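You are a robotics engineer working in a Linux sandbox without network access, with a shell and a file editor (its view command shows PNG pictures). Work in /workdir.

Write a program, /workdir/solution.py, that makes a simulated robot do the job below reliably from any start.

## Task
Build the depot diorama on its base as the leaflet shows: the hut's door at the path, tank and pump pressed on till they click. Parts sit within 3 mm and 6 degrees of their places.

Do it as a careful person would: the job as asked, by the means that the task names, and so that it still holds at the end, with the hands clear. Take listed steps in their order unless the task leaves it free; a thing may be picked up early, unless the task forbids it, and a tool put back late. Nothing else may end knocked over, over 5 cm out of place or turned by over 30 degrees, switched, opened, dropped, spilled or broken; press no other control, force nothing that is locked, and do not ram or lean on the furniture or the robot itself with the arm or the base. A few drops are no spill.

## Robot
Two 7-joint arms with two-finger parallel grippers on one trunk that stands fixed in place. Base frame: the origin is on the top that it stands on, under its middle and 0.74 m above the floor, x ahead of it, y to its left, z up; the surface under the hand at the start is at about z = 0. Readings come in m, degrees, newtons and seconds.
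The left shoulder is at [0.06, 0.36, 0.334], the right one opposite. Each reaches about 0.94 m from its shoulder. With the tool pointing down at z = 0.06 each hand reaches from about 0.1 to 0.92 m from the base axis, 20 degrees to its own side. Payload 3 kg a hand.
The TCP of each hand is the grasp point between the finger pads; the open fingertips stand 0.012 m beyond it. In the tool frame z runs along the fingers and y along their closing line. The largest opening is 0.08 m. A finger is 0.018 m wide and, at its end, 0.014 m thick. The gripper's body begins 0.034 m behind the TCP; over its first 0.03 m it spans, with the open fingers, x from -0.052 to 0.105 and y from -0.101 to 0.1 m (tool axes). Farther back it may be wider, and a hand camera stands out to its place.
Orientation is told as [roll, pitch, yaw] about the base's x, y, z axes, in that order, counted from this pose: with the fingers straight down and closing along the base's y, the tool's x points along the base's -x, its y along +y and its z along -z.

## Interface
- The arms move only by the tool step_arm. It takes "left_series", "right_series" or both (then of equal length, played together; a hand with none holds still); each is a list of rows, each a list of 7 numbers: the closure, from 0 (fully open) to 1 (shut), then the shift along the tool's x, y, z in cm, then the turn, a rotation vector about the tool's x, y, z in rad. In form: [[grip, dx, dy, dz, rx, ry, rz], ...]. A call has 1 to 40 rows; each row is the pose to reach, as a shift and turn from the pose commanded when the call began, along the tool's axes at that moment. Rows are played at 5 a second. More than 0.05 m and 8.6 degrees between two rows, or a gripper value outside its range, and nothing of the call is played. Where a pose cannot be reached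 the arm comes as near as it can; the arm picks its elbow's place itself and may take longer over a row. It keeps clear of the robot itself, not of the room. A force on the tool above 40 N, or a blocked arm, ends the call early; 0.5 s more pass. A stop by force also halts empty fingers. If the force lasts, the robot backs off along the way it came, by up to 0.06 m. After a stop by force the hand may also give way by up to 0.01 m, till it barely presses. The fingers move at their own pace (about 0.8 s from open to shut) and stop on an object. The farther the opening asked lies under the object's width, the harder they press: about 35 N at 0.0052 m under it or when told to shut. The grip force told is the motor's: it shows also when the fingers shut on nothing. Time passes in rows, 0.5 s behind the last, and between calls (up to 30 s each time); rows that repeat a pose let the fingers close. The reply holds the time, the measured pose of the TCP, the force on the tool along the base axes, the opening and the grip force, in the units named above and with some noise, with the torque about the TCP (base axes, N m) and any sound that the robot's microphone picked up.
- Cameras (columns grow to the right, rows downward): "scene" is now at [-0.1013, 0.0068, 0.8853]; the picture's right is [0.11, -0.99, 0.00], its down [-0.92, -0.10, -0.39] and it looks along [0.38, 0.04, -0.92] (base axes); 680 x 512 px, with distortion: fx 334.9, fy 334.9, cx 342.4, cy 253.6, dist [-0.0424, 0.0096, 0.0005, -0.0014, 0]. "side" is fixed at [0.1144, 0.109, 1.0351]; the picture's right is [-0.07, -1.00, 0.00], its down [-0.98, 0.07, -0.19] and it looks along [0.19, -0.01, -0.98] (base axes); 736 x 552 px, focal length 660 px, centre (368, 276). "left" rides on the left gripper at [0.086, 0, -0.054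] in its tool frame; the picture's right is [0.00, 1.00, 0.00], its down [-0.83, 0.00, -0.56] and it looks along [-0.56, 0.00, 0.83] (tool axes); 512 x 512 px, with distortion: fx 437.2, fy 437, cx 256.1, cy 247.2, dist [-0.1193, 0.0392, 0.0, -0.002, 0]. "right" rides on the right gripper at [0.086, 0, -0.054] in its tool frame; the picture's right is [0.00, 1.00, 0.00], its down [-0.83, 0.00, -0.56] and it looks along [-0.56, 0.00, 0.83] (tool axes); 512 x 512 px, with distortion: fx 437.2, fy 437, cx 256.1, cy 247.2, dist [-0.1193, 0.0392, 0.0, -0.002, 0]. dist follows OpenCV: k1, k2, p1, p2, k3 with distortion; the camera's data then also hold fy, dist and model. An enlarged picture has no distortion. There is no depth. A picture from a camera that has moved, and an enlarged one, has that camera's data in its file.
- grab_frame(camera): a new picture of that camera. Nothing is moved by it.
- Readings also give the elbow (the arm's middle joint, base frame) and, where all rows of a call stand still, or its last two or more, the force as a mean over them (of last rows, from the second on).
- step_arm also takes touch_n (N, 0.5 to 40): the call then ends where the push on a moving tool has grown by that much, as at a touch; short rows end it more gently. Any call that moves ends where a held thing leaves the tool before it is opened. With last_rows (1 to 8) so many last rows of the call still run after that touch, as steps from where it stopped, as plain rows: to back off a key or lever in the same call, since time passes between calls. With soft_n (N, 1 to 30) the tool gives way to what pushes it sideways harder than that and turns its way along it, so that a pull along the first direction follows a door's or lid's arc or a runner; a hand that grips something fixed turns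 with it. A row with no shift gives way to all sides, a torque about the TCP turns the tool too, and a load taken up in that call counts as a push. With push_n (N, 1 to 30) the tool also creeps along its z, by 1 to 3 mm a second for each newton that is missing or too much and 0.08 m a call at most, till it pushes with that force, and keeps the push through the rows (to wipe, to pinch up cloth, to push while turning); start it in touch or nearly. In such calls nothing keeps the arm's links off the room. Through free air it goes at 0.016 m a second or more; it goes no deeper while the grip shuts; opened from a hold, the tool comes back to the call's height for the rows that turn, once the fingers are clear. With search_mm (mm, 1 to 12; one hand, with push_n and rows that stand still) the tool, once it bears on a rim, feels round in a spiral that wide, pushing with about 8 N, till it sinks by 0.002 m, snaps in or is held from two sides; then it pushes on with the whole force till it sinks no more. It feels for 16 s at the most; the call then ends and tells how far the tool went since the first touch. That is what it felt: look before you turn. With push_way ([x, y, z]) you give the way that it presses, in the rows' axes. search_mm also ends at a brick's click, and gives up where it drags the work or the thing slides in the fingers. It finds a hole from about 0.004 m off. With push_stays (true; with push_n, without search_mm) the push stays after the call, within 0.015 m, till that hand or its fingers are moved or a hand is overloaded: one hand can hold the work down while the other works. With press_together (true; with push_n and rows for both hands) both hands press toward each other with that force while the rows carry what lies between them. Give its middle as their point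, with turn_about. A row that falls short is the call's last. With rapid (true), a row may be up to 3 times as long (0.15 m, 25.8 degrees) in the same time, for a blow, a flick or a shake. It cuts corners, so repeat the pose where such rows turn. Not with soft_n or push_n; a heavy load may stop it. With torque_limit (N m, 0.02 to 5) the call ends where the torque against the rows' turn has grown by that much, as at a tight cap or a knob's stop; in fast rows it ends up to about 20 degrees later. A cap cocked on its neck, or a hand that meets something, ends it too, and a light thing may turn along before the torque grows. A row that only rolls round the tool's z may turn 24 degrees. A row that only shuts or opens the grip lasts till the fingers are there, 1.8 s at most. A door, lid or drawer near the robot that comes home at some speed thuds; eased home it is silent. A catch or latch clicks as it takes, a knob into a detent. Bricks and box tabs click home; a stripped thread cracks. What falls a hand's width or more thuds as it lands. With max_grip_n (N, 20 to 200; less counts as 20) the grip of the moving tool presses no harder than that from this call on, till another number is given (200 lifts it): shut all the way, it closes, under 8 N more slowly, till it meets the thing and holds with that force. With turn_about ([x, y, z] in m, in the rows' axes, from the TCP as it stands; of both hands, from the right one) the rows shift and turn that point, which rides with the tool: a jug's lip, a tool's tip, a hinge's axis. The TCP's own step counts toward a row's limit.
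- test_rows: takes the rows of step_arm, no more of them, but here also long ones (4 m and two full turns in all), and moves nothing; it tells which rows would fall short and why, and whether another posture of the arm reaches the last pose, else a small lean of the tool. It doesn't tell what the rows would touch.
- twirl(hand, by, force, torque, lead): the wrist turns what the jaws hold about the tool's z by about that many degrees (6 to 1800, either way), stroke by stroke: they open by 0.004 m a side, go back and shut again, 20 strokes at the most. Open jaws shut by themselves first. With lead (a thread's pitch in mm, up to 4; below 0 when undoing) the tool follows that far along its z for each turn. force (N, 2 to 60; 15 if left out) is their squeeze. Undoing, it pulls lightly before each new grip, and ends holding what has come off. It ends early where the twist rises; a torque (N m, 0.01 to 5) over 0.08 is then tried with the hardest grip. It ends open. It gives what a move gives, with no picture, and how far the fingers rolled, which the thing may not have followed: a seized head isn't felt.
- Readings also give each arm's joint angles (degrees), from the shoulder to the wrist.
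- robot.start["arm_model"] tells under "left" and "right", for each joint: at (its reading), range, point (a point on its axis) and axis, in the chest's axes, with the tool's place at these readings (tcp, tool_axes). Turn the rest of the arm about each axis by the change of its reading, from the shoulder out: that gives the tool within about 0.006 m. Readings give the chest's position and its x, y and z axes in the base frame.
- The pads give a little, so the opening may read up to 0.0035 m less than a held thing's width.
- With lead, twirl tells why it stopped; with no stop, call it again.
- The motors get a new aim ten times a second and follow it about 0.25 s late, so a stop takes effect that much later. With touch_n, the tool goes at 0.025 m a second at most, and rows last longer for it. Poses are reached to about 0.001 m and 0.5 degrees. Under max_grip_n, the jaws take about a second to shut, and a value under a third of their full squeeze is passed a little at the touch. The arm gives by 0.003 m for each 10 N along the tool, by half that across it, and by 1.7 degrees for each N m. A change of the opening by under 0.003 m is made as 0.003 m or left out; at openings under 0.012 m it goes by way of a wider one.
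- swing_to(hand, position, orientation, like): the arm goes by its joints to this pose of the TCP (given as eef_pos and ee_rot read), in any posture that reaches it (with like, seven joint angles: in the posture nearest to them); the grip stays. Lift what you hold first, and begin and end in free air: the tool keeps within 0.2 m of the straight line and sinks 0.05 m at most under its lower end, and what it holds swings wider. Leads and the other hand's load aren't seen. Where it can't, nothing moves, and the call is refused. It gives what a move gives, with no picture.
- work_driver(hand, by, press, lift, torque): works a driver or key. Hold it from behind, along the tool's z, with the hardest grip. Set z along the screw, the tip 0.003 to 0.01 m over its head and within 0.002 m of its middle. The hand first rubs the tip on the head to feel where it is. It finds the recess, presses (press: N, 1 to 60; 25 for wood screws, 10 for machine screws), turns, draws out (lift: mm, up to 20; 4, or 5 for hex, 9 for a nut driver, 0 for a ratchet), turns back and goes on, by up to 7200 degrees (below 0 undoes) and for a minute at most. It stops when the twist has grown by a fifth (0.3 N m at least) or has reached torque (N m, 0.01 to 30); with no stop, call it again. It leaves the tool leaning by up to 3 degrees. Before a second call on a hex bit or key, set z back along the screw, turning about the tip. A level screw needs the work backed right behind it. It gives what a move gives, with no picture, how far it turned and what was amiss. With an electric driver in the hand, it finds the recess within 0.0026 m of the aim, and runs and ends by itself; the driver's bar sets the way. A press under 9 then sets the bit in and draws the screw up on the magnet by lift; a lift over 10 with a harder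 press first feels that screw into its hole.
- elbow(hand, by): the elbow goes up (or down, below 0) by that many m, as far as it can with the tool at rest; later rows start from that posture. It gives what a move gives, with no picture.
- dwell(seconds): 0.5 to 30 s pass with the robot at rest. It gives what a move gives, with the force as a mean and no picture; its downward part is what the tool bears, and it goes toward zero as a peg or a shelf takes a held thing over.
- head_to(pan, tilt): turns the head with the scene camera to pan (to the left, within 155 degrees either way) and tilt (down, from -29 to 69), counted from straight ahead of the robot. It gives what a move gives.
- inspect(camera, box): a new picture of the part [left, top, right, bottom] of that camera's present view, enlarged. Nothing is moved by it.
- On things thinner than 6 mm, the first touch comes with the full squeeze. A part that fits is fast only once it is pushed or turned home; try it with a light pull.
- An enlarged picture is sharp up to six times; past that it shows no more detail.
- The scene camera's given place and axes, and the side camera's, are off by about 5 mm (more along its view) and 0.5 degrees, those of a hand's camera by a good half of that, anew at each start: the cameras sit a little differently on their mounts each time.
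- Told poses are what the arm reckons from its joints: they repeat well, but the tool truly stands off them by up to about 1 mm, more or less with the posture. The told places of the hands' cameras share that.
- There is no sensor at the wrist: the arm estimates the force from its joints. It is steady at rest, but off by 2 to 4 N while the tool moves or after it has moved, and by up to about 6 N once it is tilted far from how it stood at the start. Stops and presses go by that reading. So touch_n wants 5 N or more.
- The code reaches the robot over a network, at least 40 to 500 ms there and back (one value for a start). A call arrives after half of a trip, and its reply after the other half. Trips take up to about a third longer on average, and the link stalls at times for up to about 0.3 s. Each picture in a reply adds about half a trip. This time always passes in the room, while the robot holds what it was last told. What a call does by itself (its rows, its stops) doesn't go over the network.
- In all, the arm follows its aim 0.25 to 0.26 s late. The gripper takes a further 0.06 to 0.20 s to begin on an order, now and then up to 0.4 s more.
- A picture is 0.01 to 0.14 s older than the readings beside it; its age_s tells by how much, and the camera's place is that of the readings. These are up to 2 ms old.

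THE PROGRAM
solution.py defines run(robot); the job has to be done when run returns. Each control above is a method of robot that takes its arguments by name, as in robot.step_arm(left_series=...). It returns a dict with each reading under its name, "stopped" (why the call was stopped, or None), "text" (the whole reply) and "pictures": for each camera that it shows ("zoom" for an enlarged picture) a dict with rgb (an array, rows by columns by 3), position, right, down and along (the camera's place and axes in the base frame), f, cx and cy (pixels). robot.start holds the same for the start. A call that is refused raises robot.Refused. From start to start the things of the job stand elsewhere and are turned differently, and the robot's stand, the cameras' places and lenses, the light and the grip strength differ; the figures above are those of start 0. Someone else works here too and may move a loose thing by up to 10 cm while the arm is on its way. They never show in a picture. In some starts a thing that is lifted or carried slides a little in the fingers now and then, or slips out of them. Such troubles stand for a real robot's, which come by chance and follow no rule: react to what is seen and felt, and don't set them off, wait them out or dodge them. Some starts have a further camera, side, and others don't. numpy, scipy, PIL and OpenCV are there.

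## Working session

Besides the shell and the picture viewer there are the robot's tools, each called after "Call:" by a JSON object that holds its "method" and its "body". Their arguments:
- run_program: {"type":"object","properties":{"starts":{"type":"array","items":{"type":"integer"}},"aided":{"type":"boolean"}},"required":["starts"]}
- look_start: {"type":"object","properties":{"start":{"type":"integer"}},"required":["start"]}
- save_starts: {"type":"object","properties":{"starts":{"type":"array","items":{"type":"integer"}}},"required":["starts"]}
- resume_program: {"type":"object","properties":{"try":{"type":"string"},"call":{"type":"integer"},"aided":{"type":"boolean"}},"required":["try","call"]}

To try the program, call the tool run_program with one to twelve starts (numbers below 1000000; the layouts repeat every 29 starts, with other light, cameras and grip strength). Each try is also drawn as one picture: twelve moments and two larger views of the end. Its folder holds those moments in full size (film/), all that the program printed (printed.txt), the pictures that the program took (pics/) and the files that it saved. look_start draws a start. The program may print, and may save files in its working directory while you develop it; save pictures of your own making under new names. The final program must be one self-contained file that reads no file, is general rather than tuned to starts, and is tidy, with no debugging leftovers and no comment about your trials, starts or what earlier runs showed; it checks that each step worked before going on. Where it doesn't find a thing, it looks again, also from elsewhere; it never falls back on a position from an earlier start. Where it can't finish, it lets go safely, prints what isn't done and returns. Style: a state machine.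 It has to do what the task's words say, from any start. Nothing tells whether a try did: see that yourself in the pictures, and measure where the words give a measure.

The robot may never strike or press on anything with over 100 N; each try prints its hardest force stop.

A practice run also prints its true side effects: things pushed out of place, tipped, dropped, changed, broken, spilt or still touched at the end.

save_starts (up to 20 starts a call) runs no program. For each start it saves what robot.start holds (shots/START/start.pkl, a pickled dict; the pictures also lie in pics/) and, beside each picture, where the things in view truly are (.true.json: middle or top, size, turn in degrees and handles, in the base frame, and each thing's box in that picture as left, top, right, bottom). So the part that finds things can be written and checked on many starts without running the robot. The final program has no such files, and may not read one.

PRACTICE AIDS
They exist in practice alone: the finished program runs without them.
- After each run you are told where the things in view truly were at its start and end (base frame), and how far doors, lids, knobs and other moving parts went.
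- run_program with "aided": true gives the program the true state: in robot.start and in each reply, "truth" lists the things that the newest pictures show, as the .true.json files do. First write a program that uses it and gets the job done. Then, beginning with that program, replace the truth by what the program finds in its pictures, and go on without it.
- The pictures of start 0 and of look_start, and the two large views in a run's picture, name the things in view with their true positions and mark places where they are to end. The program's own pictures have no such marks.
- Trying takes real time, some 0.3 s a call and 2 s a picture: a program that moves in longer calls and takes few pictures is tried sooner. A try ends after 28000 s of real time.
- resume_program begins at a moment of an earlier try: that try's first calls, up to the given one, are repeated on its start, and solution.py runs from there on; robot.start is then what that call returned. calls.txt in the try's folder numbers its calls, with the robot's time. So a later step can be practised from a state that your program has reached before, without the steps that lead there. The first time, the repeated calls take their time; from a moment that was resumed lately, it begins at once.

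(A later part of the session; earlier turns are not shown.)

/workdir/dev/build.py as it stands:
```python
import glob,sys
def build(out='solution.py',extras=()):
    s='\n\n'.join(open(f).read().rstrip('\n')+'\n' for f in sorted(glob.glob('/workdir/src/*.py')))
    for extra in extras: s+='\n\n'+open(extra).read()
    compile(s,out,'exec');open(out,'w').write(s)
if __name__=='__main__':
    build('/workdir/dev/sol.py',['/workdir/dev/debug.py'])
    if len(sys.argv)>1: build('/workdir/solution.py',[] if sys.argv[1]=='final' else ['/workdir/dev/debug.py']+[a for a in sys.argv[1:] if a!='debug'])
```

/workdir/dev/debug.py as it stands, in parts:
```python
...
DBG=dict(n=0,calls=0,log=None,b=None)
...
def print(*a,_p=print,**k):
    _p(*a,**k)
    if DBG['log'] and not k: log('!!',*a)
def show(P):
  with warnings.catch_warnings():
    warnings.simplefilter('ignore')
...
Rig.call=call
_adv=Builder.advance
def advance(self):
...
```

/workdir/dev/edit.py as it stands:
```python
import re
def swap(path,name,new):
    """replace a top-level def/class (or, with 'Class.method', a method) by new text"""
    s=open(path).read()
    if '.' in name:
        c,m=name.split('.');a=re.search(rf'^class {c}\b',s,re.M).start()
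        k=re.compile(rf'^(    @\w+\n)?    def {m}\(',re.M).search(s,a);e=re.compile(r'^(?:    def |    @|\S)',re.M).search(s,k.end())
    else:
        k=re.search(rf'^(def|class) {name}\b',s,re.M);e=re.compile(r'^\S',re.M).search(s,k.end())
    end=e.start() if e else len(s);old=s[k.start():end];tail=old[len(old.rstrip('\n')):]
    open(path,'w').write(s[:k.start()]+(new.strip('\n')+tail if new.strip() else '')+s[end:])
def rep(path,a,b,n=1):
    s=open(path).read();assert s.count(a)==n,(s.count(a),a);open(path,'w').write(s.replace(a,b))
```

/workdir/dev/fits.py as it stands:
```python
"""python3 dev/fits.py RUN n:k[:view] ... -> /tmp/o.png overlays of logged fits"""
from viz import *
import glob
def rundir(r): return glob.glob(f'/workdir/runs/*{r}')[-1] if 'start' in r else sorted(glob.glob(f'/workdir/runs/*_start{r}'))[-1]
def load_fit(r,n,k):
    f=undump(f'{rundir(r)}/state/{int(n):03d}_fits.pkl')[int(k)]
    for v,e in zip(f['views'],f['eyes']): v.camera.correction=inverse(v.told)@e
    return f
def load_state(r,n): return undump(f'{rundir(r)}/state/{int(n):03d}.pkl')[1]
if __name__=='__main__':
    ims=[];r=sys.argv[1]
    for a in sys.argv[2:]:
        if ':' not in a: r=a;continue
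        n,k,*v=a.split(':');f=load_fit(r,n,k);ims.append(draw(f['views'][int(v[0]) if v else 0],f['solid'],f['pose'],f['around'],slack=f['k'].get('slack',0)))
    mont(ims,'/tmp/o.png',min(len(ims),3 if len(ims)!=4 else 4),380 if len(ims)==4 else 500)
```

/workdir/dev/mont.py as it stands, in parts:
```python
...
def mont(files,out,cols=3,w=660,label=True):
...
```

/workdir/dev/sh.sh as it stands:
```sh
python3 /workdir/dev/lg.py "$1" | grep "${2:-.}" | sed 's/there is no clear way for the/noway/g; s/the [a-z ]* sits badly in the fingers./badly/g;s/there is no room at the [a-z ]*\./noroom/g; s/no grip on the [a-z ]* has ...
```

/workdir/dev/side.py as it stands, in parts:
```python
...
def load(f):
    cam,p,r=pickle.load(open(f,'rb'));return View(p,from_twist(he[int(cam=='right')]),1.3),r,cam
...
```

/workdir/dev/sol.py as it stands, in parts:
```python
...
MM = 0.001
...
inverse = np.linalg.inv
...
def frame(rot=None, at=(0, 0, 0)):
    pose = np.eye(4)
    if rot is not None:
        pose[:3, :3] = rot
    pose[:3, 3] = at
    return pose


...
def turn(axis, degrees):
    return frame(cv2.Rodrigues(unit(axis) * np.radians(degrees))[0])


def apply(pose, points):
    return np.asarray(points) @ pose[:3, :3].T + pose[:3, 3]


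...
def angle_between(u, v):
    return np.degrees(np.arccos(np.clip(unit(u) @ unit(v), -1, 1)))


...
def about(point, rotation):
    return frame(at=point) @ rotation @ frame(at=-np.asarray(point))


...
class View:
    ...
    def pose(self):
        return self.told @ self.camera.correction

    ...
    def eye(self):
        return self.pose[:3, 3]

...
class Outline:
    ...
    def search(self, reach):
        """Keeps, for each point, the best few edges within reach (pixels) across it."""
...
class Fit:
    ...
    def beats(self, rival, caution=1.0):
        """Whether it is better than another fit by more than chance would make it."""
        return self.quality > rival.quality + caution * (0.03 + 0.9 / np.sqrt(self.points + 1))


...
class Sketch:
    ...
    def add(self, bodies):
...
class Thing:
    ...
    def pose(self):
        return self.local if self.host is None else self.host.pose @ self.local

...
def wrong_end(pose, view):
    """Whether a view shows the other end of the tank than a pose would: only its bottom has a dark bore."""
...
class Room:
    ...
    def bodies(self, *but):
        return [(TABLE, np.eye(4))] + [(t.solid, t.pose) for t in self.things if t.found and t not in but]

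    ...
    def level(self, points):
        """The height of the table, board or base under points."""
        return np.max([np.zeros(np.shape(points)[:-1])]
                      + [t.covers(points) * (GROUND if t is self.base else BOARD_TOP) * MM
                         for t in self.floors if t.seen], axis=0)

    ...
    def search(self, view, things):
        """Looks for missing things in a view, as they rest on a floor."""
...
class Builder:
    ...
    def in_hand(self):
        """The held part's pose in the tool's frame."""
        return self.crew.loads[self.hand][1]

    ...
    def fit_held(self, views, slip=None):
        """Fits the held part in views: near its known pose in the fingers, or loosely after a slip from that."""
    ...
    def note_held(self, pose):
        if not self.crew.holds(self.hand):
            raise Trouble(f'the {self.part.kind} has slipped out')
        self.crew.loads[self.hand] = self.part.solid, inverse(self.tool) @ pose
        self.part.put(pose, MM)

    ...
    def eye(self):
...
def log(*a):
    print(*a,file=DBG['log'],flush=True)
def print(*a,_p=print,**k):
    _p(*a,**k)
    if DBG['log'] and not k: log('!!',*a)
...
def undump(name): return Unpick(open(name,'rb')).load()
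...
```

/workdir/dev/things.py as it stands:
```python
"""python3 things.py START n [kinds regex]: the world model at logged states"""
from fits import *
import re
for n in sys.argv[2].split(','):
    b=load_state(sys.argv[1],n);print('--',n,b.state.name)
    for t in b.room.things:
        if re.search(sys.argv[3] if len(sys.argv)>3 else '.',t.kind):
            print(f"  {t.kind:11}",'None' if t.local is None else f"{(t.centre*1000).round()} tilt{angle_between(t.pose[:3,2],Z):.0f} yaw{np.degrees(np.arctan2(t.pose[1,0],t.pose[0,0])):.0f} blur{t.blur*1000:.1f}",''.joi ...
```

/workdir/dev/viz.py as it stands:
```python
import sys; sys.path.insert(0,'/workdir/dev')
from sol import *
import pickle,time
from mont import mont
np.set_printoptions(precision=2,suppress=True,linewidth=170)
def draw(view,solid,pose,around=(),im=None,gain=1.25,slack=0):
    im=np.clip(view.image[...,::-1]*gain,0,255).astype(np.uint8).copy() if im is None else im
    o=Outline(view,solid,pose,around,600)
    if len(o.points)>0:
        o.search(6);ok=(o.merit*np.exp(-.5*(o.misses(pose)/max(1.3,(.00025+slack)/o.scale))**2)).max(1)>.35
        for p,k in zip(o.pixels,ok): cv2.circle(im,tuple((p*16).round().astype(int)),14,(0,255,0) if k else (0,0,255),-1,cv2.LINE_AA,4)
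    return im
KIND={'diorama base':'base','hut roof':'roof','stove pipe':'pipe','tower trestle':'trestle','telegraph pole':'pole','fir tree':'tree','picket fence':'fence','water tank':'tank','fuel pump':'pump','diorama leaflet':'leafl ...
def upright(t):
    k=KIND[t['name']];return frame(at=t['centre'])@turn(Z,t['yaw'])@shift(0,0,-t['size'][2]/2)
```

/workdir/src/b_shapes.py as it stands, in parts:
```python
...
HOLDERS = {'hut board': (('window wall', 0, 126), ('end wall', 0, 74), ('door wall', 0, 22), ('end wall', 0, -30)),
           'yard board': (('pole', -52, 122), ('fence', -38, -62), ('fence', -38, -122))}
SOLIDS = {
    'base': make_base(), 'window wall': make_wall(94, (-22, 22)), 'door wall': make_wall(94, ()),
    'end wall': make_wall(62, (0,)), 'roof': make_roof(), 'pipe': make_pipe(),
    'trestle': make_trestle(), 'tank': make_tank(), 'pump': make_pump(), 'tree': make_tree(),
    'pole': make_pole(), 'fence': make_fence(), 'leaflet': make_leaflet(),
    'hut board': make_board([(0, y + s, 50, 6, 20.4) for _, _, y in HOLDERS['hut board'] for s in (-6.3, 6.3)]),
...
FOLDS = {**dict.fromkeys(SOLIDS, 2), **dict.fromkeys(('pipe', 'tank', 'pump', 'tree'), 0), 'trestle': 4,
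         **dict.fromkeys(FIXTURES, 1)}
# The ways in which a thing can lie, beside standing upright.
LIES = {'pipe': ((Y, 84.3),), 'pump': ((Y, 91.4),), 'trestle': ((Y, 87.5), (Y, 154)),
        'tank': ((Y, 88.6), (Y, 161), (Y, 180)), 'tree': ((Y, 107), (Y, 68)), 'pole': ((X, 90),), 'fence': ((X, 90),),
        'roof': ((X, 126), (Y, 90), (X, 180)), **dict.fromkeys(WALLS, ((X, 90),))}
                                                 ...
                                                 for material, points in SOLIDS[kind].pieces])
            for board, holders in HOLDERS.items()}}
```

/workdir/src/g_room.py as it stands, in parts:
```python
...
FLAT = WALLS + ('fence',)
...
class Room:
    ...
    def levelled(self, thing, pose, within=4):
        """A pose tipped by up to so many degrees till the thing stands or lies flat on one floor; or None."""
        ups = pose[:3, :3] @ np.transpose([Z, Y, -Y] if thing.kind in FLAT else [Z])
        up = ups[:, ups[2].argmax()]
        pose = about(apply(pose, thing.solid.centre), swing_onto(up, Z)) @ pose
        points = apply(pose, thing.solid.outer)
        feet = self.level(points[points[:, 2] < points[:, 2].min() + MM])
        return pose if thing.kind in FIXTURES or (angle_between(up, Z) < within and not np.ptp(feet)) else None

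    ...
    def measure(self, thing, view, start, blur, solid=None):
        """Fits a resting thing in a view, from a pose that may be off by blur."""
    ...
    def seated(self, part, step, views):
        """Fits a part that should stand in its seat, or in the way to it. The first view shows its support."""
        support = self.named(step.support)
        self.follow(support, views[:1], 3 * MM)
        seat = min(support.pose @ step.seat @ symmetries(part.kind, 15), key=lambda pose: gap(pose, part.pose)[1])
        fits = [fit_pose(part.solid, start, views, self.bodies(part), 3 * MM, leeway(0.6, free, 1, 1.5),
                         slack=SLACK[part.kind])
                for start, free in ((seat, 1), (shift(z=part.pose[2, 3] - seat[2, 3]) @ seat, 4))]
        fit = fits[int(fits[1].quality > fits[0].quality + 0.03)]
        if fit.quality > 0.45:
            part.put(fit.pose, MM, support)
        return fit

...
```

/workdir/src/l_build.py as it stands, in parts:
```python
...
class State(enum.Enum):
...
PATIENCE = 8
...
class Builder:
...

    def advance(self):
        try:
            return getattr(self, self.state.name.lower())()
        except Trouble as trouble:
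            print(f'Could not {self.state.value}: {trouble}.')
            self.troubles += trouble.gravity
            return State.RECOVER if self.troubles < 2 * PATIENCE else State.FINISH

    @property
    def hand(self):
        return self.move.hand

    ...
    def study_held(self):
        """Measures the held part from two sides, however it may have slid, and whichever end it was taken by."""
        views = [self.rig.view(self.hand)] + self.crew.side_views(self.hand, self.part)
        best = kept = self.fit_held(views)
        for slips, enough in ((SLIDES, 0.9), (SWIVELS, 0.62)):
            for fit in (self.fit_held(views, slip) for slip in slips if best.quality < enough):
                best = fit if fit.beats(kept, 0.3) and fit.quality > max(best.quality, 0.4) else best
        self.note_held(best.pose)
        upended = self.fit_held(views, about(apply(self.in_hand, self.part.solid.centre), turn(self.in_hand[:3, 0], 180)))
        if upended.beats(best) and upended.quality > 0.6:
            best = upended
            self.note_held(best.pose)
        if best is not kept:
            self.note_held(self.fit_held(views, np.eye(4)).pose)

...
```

```bash
cd /workdir/dev && cat > tmp1.py <<'E'
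from fits import *
r,n='025_start24',122
b=load_state(r,n+1);v=load_fit(r,n,1)['views']
u=b.fit_held(v,about(apply(b.in_hand,b.part.solid.centre),turn(b.in_hand[:3,0],180)));print(u.quality)
b.note_held(u.pose);u=b.fit_held(v,np.eye(4));print(u.quality)
mont([draw(w,b.part.solid,u.pose,b.room.bodies(b.part)) for w in v],'/tmp/o.png',2,450)
# hole test on all logged tank measurements
import re,os
for d in sorted(glob.glob('/workdir/runs/02[0145]_*')):
    r=os.path.basename(d);out=[];n=0
    for l in open(d+'/log.txt'):
        m=re.match(r'\[(\d+)\]',l);n=m[1] if m else n
        m=re.search(r'fit#(\d+) fitted tank q=(\S+)',l)
        if m and float(m[2])>.5:
            if not out or last!=n: F=undump(f'{d}/state/{int(n):03d}_fits.pkl');last=n
            f=F[int(m[1])];w=f['views'][0];w.camera.correction=inverse(w.told)@f['eyes'][0]
            t=angle_between(f['pose'][:3,2],Z);x=wrong_end(f['pose'],w)
            out.append('.' if t<20 and not x else f" {n}:{m[1]}/{t:.0f}{'X' if x else ''} ")
    print(r,''.join(out)[:420],flush=True)
E
rm -f /tmp/o.png; timeout 560 python3 tmp1.py
```

```text
0.7103539013984432
0.7131572483004404
020_start11 . 1:89/163X ..........
020_start12 . 1:118/177X ..
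020_start13 ...
020_start2 ...
020_start4 ....
020_start6 ...
021_start10 ............
021_start15 .... 146:51/161  146:52/85  146:53/160  178:57/161  178:58/81  178:59/163  178:104/99  178:136/169X  187:38/86 .
021_start8 ...
021_start9  1:29/79  1:30/83 .. 202:20/162X  202:21/162X  202:34/91  202:41/91  202:42/86  202:50/86  204:0/87 
024_start16 ...
024_start17 . 1:40/177X ...
024_start18 ....
024_start19 ....
024_start20 ....
024_start21 .....
025_start22  1:31/175X .....
025_start23 ....
025_start24 .. 94:22/159X  94:23/159X  94:25/159X  96:1/143X  165:0/2X  199:2/2X  199:3/2X  199:6/2X  201:15/2X  201:16/178  201:17/178  201:20/162  203:0/0X  258:0/1X  290:0/1X  350:0/0X  379:0/1X  439:0/0X  441:2/0X .
025_start25 ...... 124:14/174X ... 130:21/172X  130:22/159X  130:24/159X  130:25/159X .
025_start26 ....
025_start27 . 1:100/162X  1:101/163X ......
025_start28 .....
```

View /tmp/o.png

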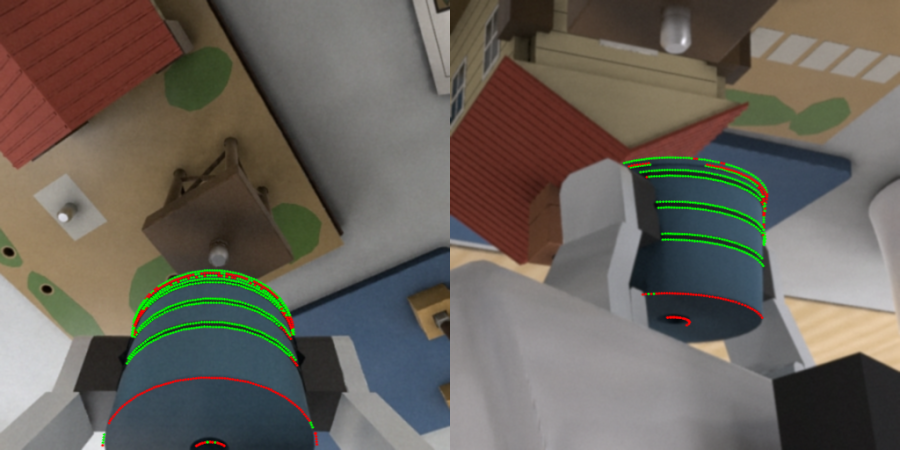

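```bash
cd /workdir && cat > dev/tmp0.py <<'E'
from edit import *
S='/workdir/src/'
rep(S+'l_build.py',"""        upended = self.fit_held(views, about(apply(self.in_hand, self.part.solid.centre), turn(self.in_hand[:3, 0], 180)))
        if upended.beats(best) and upended.quality > 0.6:
            best = upended
            self.note_held(best.pose)
""","""        if not FOLDS[self.part.kind]:
            fit = self.fit_held(views, about(apply(self.in_hand, self.part.solid.centre), turn(self.in_hand[:3, 0], 180)))
            best = fit if fit.beats(best, 0.3) and fit.quality > 0.6 else best
            self.note_held(best.pose)
""")
E
cd dev; python3 tmp0.py; cd ..; for s in 22 23 25 26 28; do echo == $s; W=330 sh dev/sh.sh $s '!\['; done; grep -n "force" runs/025_start22/log.txt | grep -v "as was asked" | cut -c1-250 | head
```

```text
== 22
[48] t=240 LOCATE: ![48]notthere r0.5/0/0 sf0.4  [0.7 0.9 0.3] 
[61] t=304 LOCATE: r5.5/32/52 ![64]close on the pipe. r5.8/10/30 ![68]moved r6.1/7/75 W[76][0.3 -0.3 -0.2] sf-1.8 VERIFY[81] W[81][-0.3 -0.4 -2.6]  [0.3 0.3 0.4] unfelt
[99] t=494 LOCATE: l1.2/7/7 ![101]moved l0.4/1/0 S sf-0.4  [0.6 -0.2 0.5] 
[197] t=980 FINISH: ![197]!! The diorama is built.
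== 23
[38] t=222 LOCATE: r1.2/15/15 ![40]moved l1.2/11/7 sf-0.2  [0. -0. 0.3] 
[67] t=366 LOCATE: ![67]notthere r5.1/6/45 OFFER[75] l1.6/45/0 W[81][0. -0. -0.2] sf-0.8  [0.3 -0.3 0.9] 
[190] t=1012 FINISH: ![190]!! The diorama is built.
== 25
[118] t=765 LOCATE: l0.8/8/7 ![122]stopped (left hand): the held thing left the tool; the comma l0.8/8/7 ![128]stopped (left hand): the held thing left the tool; the comma l1.3/22/22 sf-0.1  [0.8 -0.2 0.4] 
[141] t=866 LOCATE: l6.1/16/54 ![144]the pump did not come up. r7.1/16/38 OFFER[152] l4.7/50/0 R[156] W[158][-1. -0.5 0.3] sf-1.5  [0.3 0. 0.4] 
[180] t=1116 LOCATE: l1.2/23/23 W[186][-3.4 0. -1.2] S ![190]the pole does not go in. sf12.6 W[194][-0.3 -0.9 0.8] S sf-2.2 VERIFY[199] W[199][1.2 0.5 -1.8]  [0.1 -0.1 0.4] unfelt
[228] t=1433 FINISH: ![228]!! The diorama is built.
== 26
[184] t=856 FINISH: ![184]!! The diorama is built.
== 28
[37] t=229 LOCATE: r1.6/15/15 ![43]the door wall may have slid in the fingers. W[47][0.1 -0.2 -0.5] sf0.3  [0.1 -0.3 0.2] 
[181] t=850 FINISH: ![181]!! The diorama is built.
584:  199 step_arm  r [ 271.21 -410.94   24.41] F[0.6 1.9 6.3] o0.0 rows3 T[-0.05 -0.08  0.05] stopped in row 2 (right hand): the force on the tool passed its limit at 44 N (the readings are from after the stop) {'stops so far': '1, the hardest at 44
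```

```bash
cd /workdir && python3 dev/lg.py 22 62-64 67-72 | grep -v "fitted [^p]\|swing_to" | cut -c1-190; python3 dev/lg.py 25 142-144 | grep -v "fitted [^p]\|swing_to\|pole" | cut -c1-190; cd dev; python3 things.py 22 63,64,68,69,72 'pipe|yard|hut'; cat ../src/e_rig.py
```

```text
[62] PLAN pipe call=191 t=304 cpu=44
 move seat right cost 5.5 lean 32/52 w16.6 open28 grip [-12.13 -0. 38.44] rpy[180. 52.5 180.]
[63] REACH pipe call=191 t=304 cpu=51
 192 step_arm r [375.58 77.55 173.91] F[-0.5 -0.1 0.4] o28.8 rows2 T[0.06 0.02 -0.16] 
 fit#0 fitted pipe q=0.95 n=106 d=[-0.53 1.09 1.51] [3.01 2.48 -0.63]
[64] GRASP pipe call=196 t=319 cpu=51
 197 step_arm r [290.41 -417.64 57.61] F[0. 0.3 1.1] o28.8 rows3 T[0. 0.03 0.09] 
 198 step_arm {'touch_n': 7} r [270.31 -410.54 22.51] F[-0.1 1.5 1.1] o28.8 rows9 T[-0.1 -0.06 0.2] 
 199 step_arm r [271.21 -410.94 24.41] F[0.6 1.9 6.3] o0.0 rows3 T[-0.05 -0.08 0.05] stopped in row 2 (right hand): the force on the tool passed its limit at 44 N (the readings are from afte
 200 step_arm r [271.11 -410.94 24.61] F[-0.6 1.6 1.5] o27.9 rows2 T[-0.07 -0.12 0.05] {'stops so far': '1, the hardest at 44 N'}
!! Could not grip it and lift it: the fingers did not close on the pipe.
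[67] PLAN pipe call=201 t=328 cpu=51
 move offer right cost 5.8 lean 10/30 w10.1 open26 grip [-6.76 -0. 12.13] rpy[180. 75. 180.]
[68] REACH pipe call=201 t=328 cpu=60
 202 step_arm r [299.41 -420.24 71.81] F[-1.9 -0.4 -0.3] o27.9 rows2 T[0.15 -0.14 -0.06] {'stops so far': '1, the hardest at 44 N'}
 fit#0 fitted pipe q=0.32 n=114 d=[-7.48 0.39 -1.57] [2.29 2.19 5.51]
 fit#1 fitted pipe q=0.42 n=65 d=[-0.14 3.86 2.09] [0.47 -0.99 -3.45]
 fit#2 fitted pipe q=0.44 n=65 d=[0.29 1.81 1.76] [6.17 -0.95 -6.93]
 fit#3 fitted pipe q=0.90 n=120 d=[0.42 -0.79 0.21] [-2.59 -0.44 -0.4]
!! Could not go to the part and check that it is still there: the pipe has been moved.
[69] RECOVER pipe call=209 t=349 cpu=61
[70] LOCATE pipe call=209 t=349 cpu=61
[71] PLAN pipe call=209 t=349 cpu=61
 move seat right cost 6.1 lean 7/75 w16.6 open29 grip [5.13 0. 36.08] rpy[-180. -75. 180.]
[72] REACH pipe call=209 t=349 cpu=70
 210 step_arm r [255.66 -403.44 73.98] F[0. -0.1 0.4] o27.9 rows2 T[0.07 -0.1 0.12] {'stops so far': '1, the hardest at 44 N'}
 fit#1 fitted pipe q=0.97 n=74 d=[0.14 0.86 -1.44] [4.57 2.24 -0.33]
[142] PLAN pump call=423 t=866 cpu=141
 move offer left cost 6.1 lean 16/54 w17.6 open33 grip [-11.06 -0. 15.71] rpy[-180. 82.5 -180.]
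[143] REACH pump call=423 t=866 cpu=163
 424 step_arm l [434.87 410.72 170.68] F[-0.4 -0.4 -1.8] o33.0 rows2 T[0.11 -0.02 0.03] 
 fit#1 fitted pump q=0.73 n=207 d=[-0.86 -1.74 -2.83] [-0.39 1.96 -1.33]
[144] GRASP pump call=428 t=897 cpu=163
 429 step_arm l [334.78 168.38 68.94] F[0. 1. -0.2] o33.0 rows3 T[-0.1 0.08 0.1] 
 430 step_arm {'touch_n': 7} l [324.37 162.68 28.84] F[2.9 -0.9 -1.] o33.0 rows9 T[0.07 0.36 0.05] 
 431 step_arm l [324.27 162.78 28.94] F[2. -0.8 -1.5] o18.2 rows3 T[0.05 0.34 0.07] 
 432 step_arm {'touch_n': 25} l [324.07 162.68 57.74] F[0.8 -0.2 -3.4] o0.0 rows8 T[-0.05 0.08 0.09] stopped in row 7 (left hand): the held thing left the tool 
!! Could not grip it and lift it: the pump did not come up.
-- 63 REACH
  yard board  [ 364. -248.   12.] tilt0 yaw-93 blur3.2 sk  
  hut board   [388. 276.  10.] tilt0 yaw-93 blur3.2 sk  
  pipe        [ 257. -403.    7.] tilt81 yaw-35 blur3.1 sk  <
-- 64 GRASP
  yard board  [ 364. -248.   12.] tilt0 yaw-93 blur3.2 sk  
  hut board   [388. 276.  10.] tilt0 yaw-93 blur3.2 sk  
  pipe        [ 256. -402.    9.] tilt85 yaw-26 blur1.6 sk  <
-- 68 REACH
  yard board  [ 364. -248.   12.] tilt0 yaw-93 blur3.2 sk  
  hut board   [388. 276.  10.] tilt0 yaw-93 blur3.2 sk  
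  pipe        [ 256. -402.    9.] tilt85 yaw-26 blur1.6 sk  <
-- 69 RECOVER
  yard board  [ 364. -248.   12.] tilt0 yaw-93 blur3.2 sk  
  hut board   [388. 276.  10.] tilt0 yaw-93 blur3.2 sk  
  pipe        [ 247. -403.    7.] tilt82 yaw-56 blur1.6 sk  <
-- 72 REACH
  yard board  [ 364. -248.   12.] tilt0 yaw-93 blur3.2 sk  
  hut board   [388. 276.  10.] tilt0 yaw-93 blur3.2 sk  
  pipe        [ 247. -403.    7.] tilt82 yaw-56 blur1.6 sk  <
# ------------------------------------------------------------ the controls

FULL_OPENING = 0.08
GIVE = 0.3 * MM  # of the arm, for each newton along the tool


class Trouble(Exception):
    """A step did not go as it should. The graver that is, the less often it is tried again."""

    def __init__(self, what, gravity=1):
        super().__init__(what)
        self.gravity = gravity


class Rig:
    """The robot's controls in terms of poses, with its latest readings."""

    def __init__(self, robot):
        self.robot, self.readings = robot, dict(robot.start, pictures=None)
        self.arms = {hand: Arm(hand, robot.start) for hand in HANDS}
        self.closure = {hand: max(0.0, 1 - self.opening(hand) / FULL_OPENING) for hand in HANDS}
        self.cameras = {name: Camera(name) for name in HANDS + ('scene',)}
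        self.frames = {name: View(robot.start['pictures'][name], camera) for name, camera in self.cameras.items()}
        self.trim, self.clicks = dict.fromkeys(HANDS, np.eye(4)), 0
        self.mount = {hand: inverse(self.tool(hand)) @ self.frames[hand].told for hand in HANDS}

    def call(self, control, **arguments):
        try:
            reply = getattr(self.robot, control)(**arguments)
        except self.robot.Refused as refusal:
            raise Trouble(f'{control} was refused: {refusal}') from None
        self.readings.update(reply, pictures=None)
        self.clicks += any(sound in str(reply.get('heard')) for sound in ('click', 'snap'))
        return reply

    def tool(self, hand):
        """The tool's pose by the arm's readings, trimmed to agree with its camera's last picture."""
        rot = Rotation.from_euler('xyz', self.readings[hand + '_ee_rot'], degrees=True).as_matrix()
        return frame(rot @ DOWN, self.readings[hand + '_eef_pos']) @ self.trim[hand]

    def posture(self, hand):
        return self.arms[hand].posture(self.readings[hand + '_joint angles'])

    def opening(self, hand):
        return self.readings[hand + '_opening']

    def force(self, hand):
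        return np.array(self.readings[hand + '_force'])

    def glide(self, hand, poses, pace=0.02, **options):
        """Moves the tool in straight lines through poses, by pace (m) a row. Tells why it stopped, if it did."""
        back = inverse(self.tool(hand))
        rows, last = [], np.zeros(6)
        for pose in poses:
            goal = to_twist(back @ pose)
            way, angle = np.linalg.norm((goal - last).reshape(2, 3), axis=1)
            count = int(max(way / pace, angle / min(0.13, 8 * pace))) + 1
            rows += list(np.linspace(last, goal, count + 1)[1:])
            last = goal
        done = np.eye(4)
        for first in range(0, len(rows), 40):
            steps = [to_twist(inverse(done) @ from_twist(row)) for row in rows[first:first + 40]]
            series = [[self.closure[hand], *(100 * s[:3]).tolist(), *s[3:].tolist()] for s in steps]
            stopped = self.call('step_arm', **{hand + '_series': series}, **options)['stopped']
            if stopped:
                return stopped
            done = done @ from_twist(steps[-1])
        return None

    def set_jaws(self, hand, *openings, **options):
        """Takes the fingers through these openings with the tool at rest."""
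        closures = [float(np.clip(1 - opening / FULL_OPENING, 0, 1)) for opening in openings]
        self.closure[hand] = closures[-1]
        self.call('step_arm', **{hand + '_series': [[c] + [0.0] * 6 for c in closures + closures[-1:]]}, **options)

    def push(self, hand, way, force, seconds=1.0, **options):
        """Lets the tool creep along a way till it pushes with a force, then takes the push off again."""
        rows = [[self.closure[hand]] + [0.0] * 6] * int(5 * seconds)
        self.call('step_arm', **{hand + '_series': rows}, push_n=force,
                  push_way=(way @ self.tool(hand)[:3, :3]).tolist(), **options)
        excess = -self.force(hand) @ way - 3
        if excess > 2:
            self.glide(hand, [shift(*-way * GIVE * excess) @ self.tool(hand)], pace=0.005)

    def swing(self, hand, posture):
        """Swings an arm toward a posture, and tells whether it is there now."""
        arm = self.arms[hand]
        tool = arm.tool(posture)
        angles = Rotation.from_matrix(tool[:3, :3] @ DOWN).as_euler('xyz', degrees=True)
        try:
            reply = self.call('swing_to', hand=hand, position=tool[:3, 3].tolist(), orientation=angles.tolist(),
                              like=arm.reading(posture).tolist())
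        except Trouble:
            return False
        if reply['stopped']:
            raise Trouble(reply['stopped'])
        return gap(self.tool(hand), tool)[0] < 0.015 and np.abs(self.posture(hand) - posture).max() < 0.3

    def balls(self, hand):
        arm = self.arms[hand]
        return arm.balls(arm.frames(self.posture(hand)))[0]

    def hand_bodies(self, hand):
        return [(make_fingers(self.opening(hand) / MM), self.tool(hand)), (PALM, self.tool(hand))]

    def zoom_box(self, name, points):
        whole = self.frames[name]
        if name in HANDS:
            whole.told = self.tool(name) @ self.mount[name]
        pixels = np.clip(whole.project(points), 0, whole.size)
        share = np.clip((np.ptp(pixels, axis=0) / whole.size).max() + 0.04, 0.17, 1)
        half = share * whole.size / 2
        middle = np.clip((pixels.min(0) + pixels.max(0)) / 2, half, whole.size - half)
        return np.r_[middle - half, middle + half].round().astype(int).tolist() if share < 0.85 else None

    def view(self, name, points=None, closely=False):
        """A new picture; with points, enlarged on them. It hides what is near the other hand, unless closely."""
        box = None if points is None else self.zoom_box(name, points)
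        if box:
            view = View(self.call('inspect', camera=name, box=box)['pictures']['zoom'], self.cameras[name])
        else:
            view = View(self.call('grab_frame', camera=name)['pictures'][name], self.cameras[name])
            self.frames[name].told = view.told
        if name in HANDS:
            self.trim[name] = self.trim[name] @ inverse(self.tool(name)) @ view.told @ inverse(self.mount[name])
            view.screens = self.hand_bodies(name)
        for hand in HANDS:
            shown = BALL_LINK < 5 if hand == name else ~(HAND_BALLS & closely)
            view.screens.append((Balls(self.balls(hand)[shown], BALL_SIZE[shown] + 0.008), np.eye(4)))
        view.screens.append((MAST, np.eye(4)))
        return view
```

```bash
cd /workdir/dev && cat > tmp1.py <<'E'
from fits import *
import re,os
for d in sorted(glob.glob('/workdir/runs/02[045]_*')):
    L=open(d+'/log.txt').read();r=os.path.basename(d);out=[]
    for n,kind in re.findall(r'\[(\d+)\] GRASP (pipe|pump|tank|tree|trestle|pole) call',L):
        b=load_state(r,n);p=b.part
        if p.held or p.pose[2,2]>.9: continue
        P=apply(p.pose,p.solid.outer);h=(P[:,2]-b.room.level(P)).min()
        nxt=re.search(rf'\[{n}\] GRASP.*?\[{int(n)+3}\]',L,re.S)[0]
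        f=re.search(r'fit_held \w+ q=(\S+) n=\d+ d=(\[.*?\]) (\[.*?\])',nxt)
        out.append(f"{kind}{n} h{h*1000:.1f} t{angle_between(p.pose[:3,2],Z):.0f}"+(' !!' if '!!' in nxt else '')+';')
    print(r,*out,flush=True)
E
python3 tmp1.py
```

```text
020_start11 pump83 h-2.8 t91;
020_start12 pipe62 h-2.3 t89; pump107 h-1.2 t91; pump173 h-2.8 t90;
020_start13 pipe76 h-2.0 t86;
020_start2 pipe62 h0.1 t83; pump107 h1.1 t89 !!; pump214 h-3.4 t89;
020_start4 pump78 h-0.8 t91; pipe211 h-2.0 t86;
020_start6 pipe69 h-1.7 t90; pump118 h-0.4 t90;
024_start16 pump106 h-4.3 t89;
024_start17 pipe65 h-0.7 t83; pump111 h-2.3 t91;
024_start18 pipe62 h-1.1 t82; pump115 h-0.8 t90;
024_start19 pipe62 h-2.2 t87; pump140 h-1.4 t91;
024_start20 pipe65 h-1.7 t90; trestle88 h-0.5 t95; pump119 h-1.6 t91;
024_start21 pipe65 h-2.4 t82 !!; pipe71 h-1.0 t87; trestle94 h0.3 t152; pump128 h-0.7 t90;
025_start22 pipe64 h1.5 t85 !!; pipe73 h-1.9 t87; pump117 h-0.1 t83; pump124 h-3.6 t88;
025_start23 pipe72 h-2.3 t82; pump114 h-3.1 t86;
025_start24 tank101 h-4.0 t143; pump170 h-1.9 t88; pump177 h-3.8 t89;
025_start25 pipe76 h1.0 t84; trestle97 h-0.4 t152; pump144 h-3.3 t89 !!; pump149 h-3.8 t89;
025_start26 pipe66 h-2.4 t89; pump111 h-3.7 t90;
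025_start27 pump162 h0.1 t90; tree182 h-0.1 t108;
025_start28 pump108 h-0.4 t91;
```

```bash
cd /workdir && cat > dev/tmp0.py <<'E'
from edit import *
S='/workdir/src/'
swap(S+'i_plan.py','symmetries','')
rep(S+'b_shapes.py',"""            for board, holders in HOLDERS.items()}}""","""            for board, holders in HOLDERS.items()}}


def symmetries(kind, step):
    return np.array([turn(Z, yaw) for yaw in range(0, 360, 360 // FOLDS[kind] if FOLDS[kind] else step)])


# What may point up in a thing at rest, in its own frame.
UPS = {kind: np.vstack([turn(*lie)[2] @ symmetries(kind, 2) for lie in ((Y, 0), *LIES.get(kind, ()))])[:, :3]
       for kind in SOLIDS}""")
rep(S+'g_room.py',"""        ups = pose[:3, :3] @ np.transpose([Z, Y, -Y] if thing.kind in FLAT else [Z])
""","""        ups = pose[:3, :3] @ UPS[thing.kind].T
""")
E
cd dev; python3 tmp0.py; python3 build.py; cat > tmp1.py <<'E'
from fits import *
import re,os,json
for d in sorted(glob.glob('/workdir/runs/02[045]_*')):
    L=open(d+'/log.txt').read();r=os.path.basename(d);s=r.split('start')[1];T={}
    for f in glob.glob(f'/workdir/shots/{s}/pics/*true.json'):
        j=json.load(open(f));T.update({KIND.get(t['name']):t for t in (j if isinstance(j,list) else j.get('things',j))})
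    done=set()
    for n,kind in re.findall(r'\[(\d+)\] GRASP (pipe|pump|tank|tree|trestle|pole) call',L):
        b=load_state(r,n);p=b.part
        if kind in done or kind not in T: continue
        done.add(kind)
        if p.held or p.pose[2,2]>.9: continue
        F=undump(f'{d}/state/{int(n)-1:03d}_fits.pkl');k=[i for i,f in enumerate(F) if f['solid'] is p.solid][0];v=load_fit(r,int(n)-1,k)['views'][0]
        f=b.room.measure(p,v,b.room.levelled(p,p.pose,12) if b.room.levelled(p,p.pose,12) is not None else p.pose,4*MM)
        q=re.search(rf'\[{int(n)-1}\] REACH.*?fit#{k} .*?q=(\S+)',L,re.S)[1]
        print(r,kind,'old',q,((p.centre-T[kind]['centre'])*1000).round(1),f'new {f.quality:.2f}',((apply(f.pose,p.solid.centre)-T[kind]['centre'])*1000).round(1),round(angle_between(f.pose[:3,2],Z),1))
E
python3 tmp1.py
```

```text
020_start11 pump old 0.69 [-2.1  1.5 -2. ] new 0.67 [-0.7  1.1 -0.3] 91.7
020_start12 pipe old 0.97 [-0.4 -0.2 -0.1] new 0.93 [-0.2 -0.2  1. ] 85.3
020_start12 pump old 0.70 [-0.4  0.7 -0.1] new 0.71 [-0.3  0.3  0.1] 90.9
020_start13 pipe old 0.96 [ 0.1 -0.1 -0.7] new 0.95 [-0.8 -1.7  0.3] 85.5
020_start2 pipe old 0.85 [ 1.6 -0.9  0.6] new 0.84 [ 1.7 -1.2  0.2] 83.6
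020_start2 pump old 0.84 [-0.6 -0.8  3. ] new 0.80 [-0.9 -0.1  0.6] 91.0
020_start4 pump old 0.87 [ 3.3  1.7 -0. ] new 0.88 [3.1 2.  0.6] 91.1
020_start4 pipe old 0.94 [-1.6 -0.8 -0.6] new 0.93 [-0.9  0.7  0.4] 85.9
020_start6 pipe old 0.98 [0.4 0.6 0.6] new 0.96 [0.4 0.6 1.1] 85.8
020_start6 pump old 0.82 [2.9 0.  1. ] new 0.83 [2.9 0.1 0.8] 90.4
024_start16 pump old 0.66 [-0.8  4.9 -2.4] new 0.61 [ 1.8  3.5 -0. ] 91.0
024_start17 pipe old 0.86 [-0.1  0.4  0.6] new 0.87 [0.  0.4 0.8] 83.8
024_start17 pump old 0.64 [-0.1 -0.2 -1.4] new 0.64 [-1.2 -0.1 -0.1] 91.6
024_start18 pipe old 0.85 [-3.7  0.2  0.6] new 0.85 [-3.8  0.4  0.9] 83.6
024_start18 pump old 0.69 [-2.6  0.7  0.6] new 0.71 [-2.5  0.7  0.7] 90.1
024_start19 pipe old 0.97 [ 0.4  1.4 -0.6] new 0.96 [ 0.2 -0.1  0.6] 86.1
024_start19 pump old 0.79 [ 0.2 -1.3 -0.6] new 0.78 [-1.1 -1.8  0.1] 91.3
024_start20 pipe old 0.98 [-0.5  0.2  0.5] new 0.95 [-0.6  0.2  1.2] 85.9
024_start20 trestle old 0.66 [ 0.2 -0.1 -0.4] new 0.65 [ 0.2 -0.  -0.4] 94.8
024_start20 pump old 0.78 [-0.3 -0.2 -0.6] new 0.78 [ 0.4  0.6 -0. ] 90.9
024_start21 pipe old 0.89 [-0.2 -1.2 -0.7] new 0.88 [-1.1 -0.6  0.7] 83.7
024_start21 pump old 0.87 [ 8.7 -3.1  0.7] new 0.78 [ 8.8 -3.1  0.8] 90.2
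025_start22 pipe old 0.95 [0.1 0.5 2.6] new 0.94 [-0.1  0.2  1.4] 84.8
025_start22 pump old 0.81 [-0.   0.1  0.5] new 0.59 [0.7 0.2 2.5] 89.8
025_start23 pipe old 0.87 [-1.  -1.8 -0.6] new 0.88 [-0.2 -0.8  0.8] 83.5
025_start23 pump old 0.81 [ 0.4 -1.1 -0.3] new 0.66 [ 0.4 -0.4  0.5] 90.4
025_start24 tank old 0.45 [ 8.1  4.8 -0.7] new 0.00 [ 8.1  4.8 -0.7] 143.3
025_start24 pump old 0.81 [ 0.1 -0.4  0.2] new 0.80 [ 0.1 -0.2  0.4] 90.1
025_start25 pipe old 0.95 [ 0.1 -0.8  2.2] new 0.94 [ 0.  -0.9  1.2] 84.7
025_start25 trestle old 0.88 [-1.   0.5 -0.3] new 0.88 [-1.   0.6  0.2] 152.1
025_start25 pump old 0.73 [ 2.4  3.  -1.5] new 0.71 [ 1.9  4.1 -0. ] 90.3
025_start26 pipe old 0.97 [ 0.1 -0.1 -0.4] new 0.95 [-0.3 -0.5  1. ] 86.6
025_start26 pump old 0.71 [-4.   1.5 -2.3] new 0.68 [-4.1 -0.3 -0.2] 90.9
025_start27 pump old 0.86 [-0.4  0.4  1.3] new 0.85 [-0.2  0.3  0.7] 90.6
025_start27 tree old 0.81 [-168.    13.2  -50.7] new 0.82 [-168.    13.2  -50.9] 107.2
025_start28 pump old 0.85 [3.9 0.9 0.4] new 0.85 [3.8 0.7 0.6] 91.3
```

```bash
cd /workdir && cat > dev/tmp0.py <<'E'
from edit import *
S='/workdir/src/'
rep(S+'b_shapes.py',"(Y, 84.3)","(Y, 85.5)")
swap(S+'l_build.py','Builder.advance','''
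    def advance(self):
        try:
            return getattr(self, self.state.name.lower())()
        except (Trouble, ArithmeticError, LookupError, ValueError, cv2.error) as trouble:
            print(f'Could not {self.state.value}: {trouble}.')
            self.troubles += getattr(trouble, 'gravity', 3)
        if self.state is State.FINISH:
            return None
        return State.RECOVER if self.troubles < 2 * PATIENCE else State.FINISH
''')
rep('/workdir/dev/debug.py',"""    if DBG['log'] and not k: log('!!',*a)
""","""    if DBG['log'] and not k: log('!!',*a)
    if DBG['log'] and sys.exc_info()[1] is not None and not isinstance(sys.exc_info()[1],Trouble): log(traceback.format_exc())
""")
E
cd dev; python3 tmp0.py; python3 build.py debug; python3 lint.py | head -30; cat t_det.py | head -40
```

```text
unused globals ['_']
unused attrs ['gravity']
long lines 10 of 2976
from viz import *
import glob
def tool(r,h): return frame(Rotation.from_euler('xyz',r[h+'_ee_rot'],degrees=True).as_matrix()@DOWN,r[h+'_eef_pos'])
def screens(st,r,cam):
    out=[(MAST,np.eye(4))]
    for h in HANDS:
        a=Arm(h,st);b=a.balls(a.frames(a.posture(r[h+'_joint angles'])))[0];k=BALL_LINK<(5 if h==cam else 9)
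        out.append((Balls(b[k],BALL_SIZE[k]+.008),np.eye(4)))
        if h==cam: out+=hand_bodies(tool(r,h),r[h+'_opening'])
    return out
def mkview(st,cam,p,r,cams):
    v=View(p,cams[cam]);v.screens=screens(st,r,cam);return v
if __name__=='__main__':
 res={}
 for f in sorted(glob.glob('runs/010_start*/survey.pkl')):
    s=int(f.split('start')[1].split('/')[0])
    if sys.argv[1:] and str(s) not in sys.argv[1:]: continue
    d=pickle.load(open(f,'rb'));T={KIND.get(t['name']):t for t in d['start']['truth']};W={};t0=time.time();line=f'{s}:';fits=[]
    cams={n:Camera(n) for n in HANDS+('scene',)};tb=[(TABLE,np.eye(4))]
    for i,(cam,p,r) in enumerate(d['views']):
        v=mkview(d['start'],cam,p,r,cams);g=colour_gain(v,tb+list(W.values()))
        if g is not None: cams[cam].gain=g;v.balance(g)
        kinds=[k for k in (['base','yard board','hut board','leaflet']+(['roof','tank','tree','trestle','pump','pipe'] if i else [])) if k not in W]
        if not kinds: continue
        sk=Sketch(v,tb+list(W.values()),.0025)
        for k in kinds:
            S=LOOKS[k] if k!='leaflet' else SOLIDS[k]
            best=None
            for P in sk.candidates(k):
                ft=fit_pose(S,P,[v],tb+list(W.values()),.006+S.radius*.04,leeway(6,3,1 if FOLDS[k]==1 else 6,5),slack=.001 if k=='tree' else .0003)
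                if best is None or ft.quality>best.quality: best=ft
                if best.quality>.85: break
            if best:
                ft=best;e=np.linalg.norm(apply(ft.pose,SOLIDS[k].centre)[:2]-T[k]['centre'][:2])*1000 if k in T else -1
                ok=ft.quality>(.5 if k in FIXTURES else .64)
                if e>25 and ft.quality>.5 or 0<=e<=25 and (not ok or k not in FIXTURES and ft.quality<.75): line+=f' {"" if ok else "("}{k}[{i}] {ft.quality:.2f}{" e%.0f"%e if e>25 or e<0 else ""}{"" if ok else ")"};'
                if ok: W[k]=(S,ft.pose);sk.add([W[k]]);fits.append((k,i,ft.pose,g))
    print(line,f'{time.time()-t0:.0f}s','MISSING',[k for k in ('base','yard board','hut board','leaflet','roof','tank','tree','trestle','pump','pipe') if k not in W],flush=True);res[s]=fits
 pickle.dump(res,open('/tmp/det.pkl','wb'))
```

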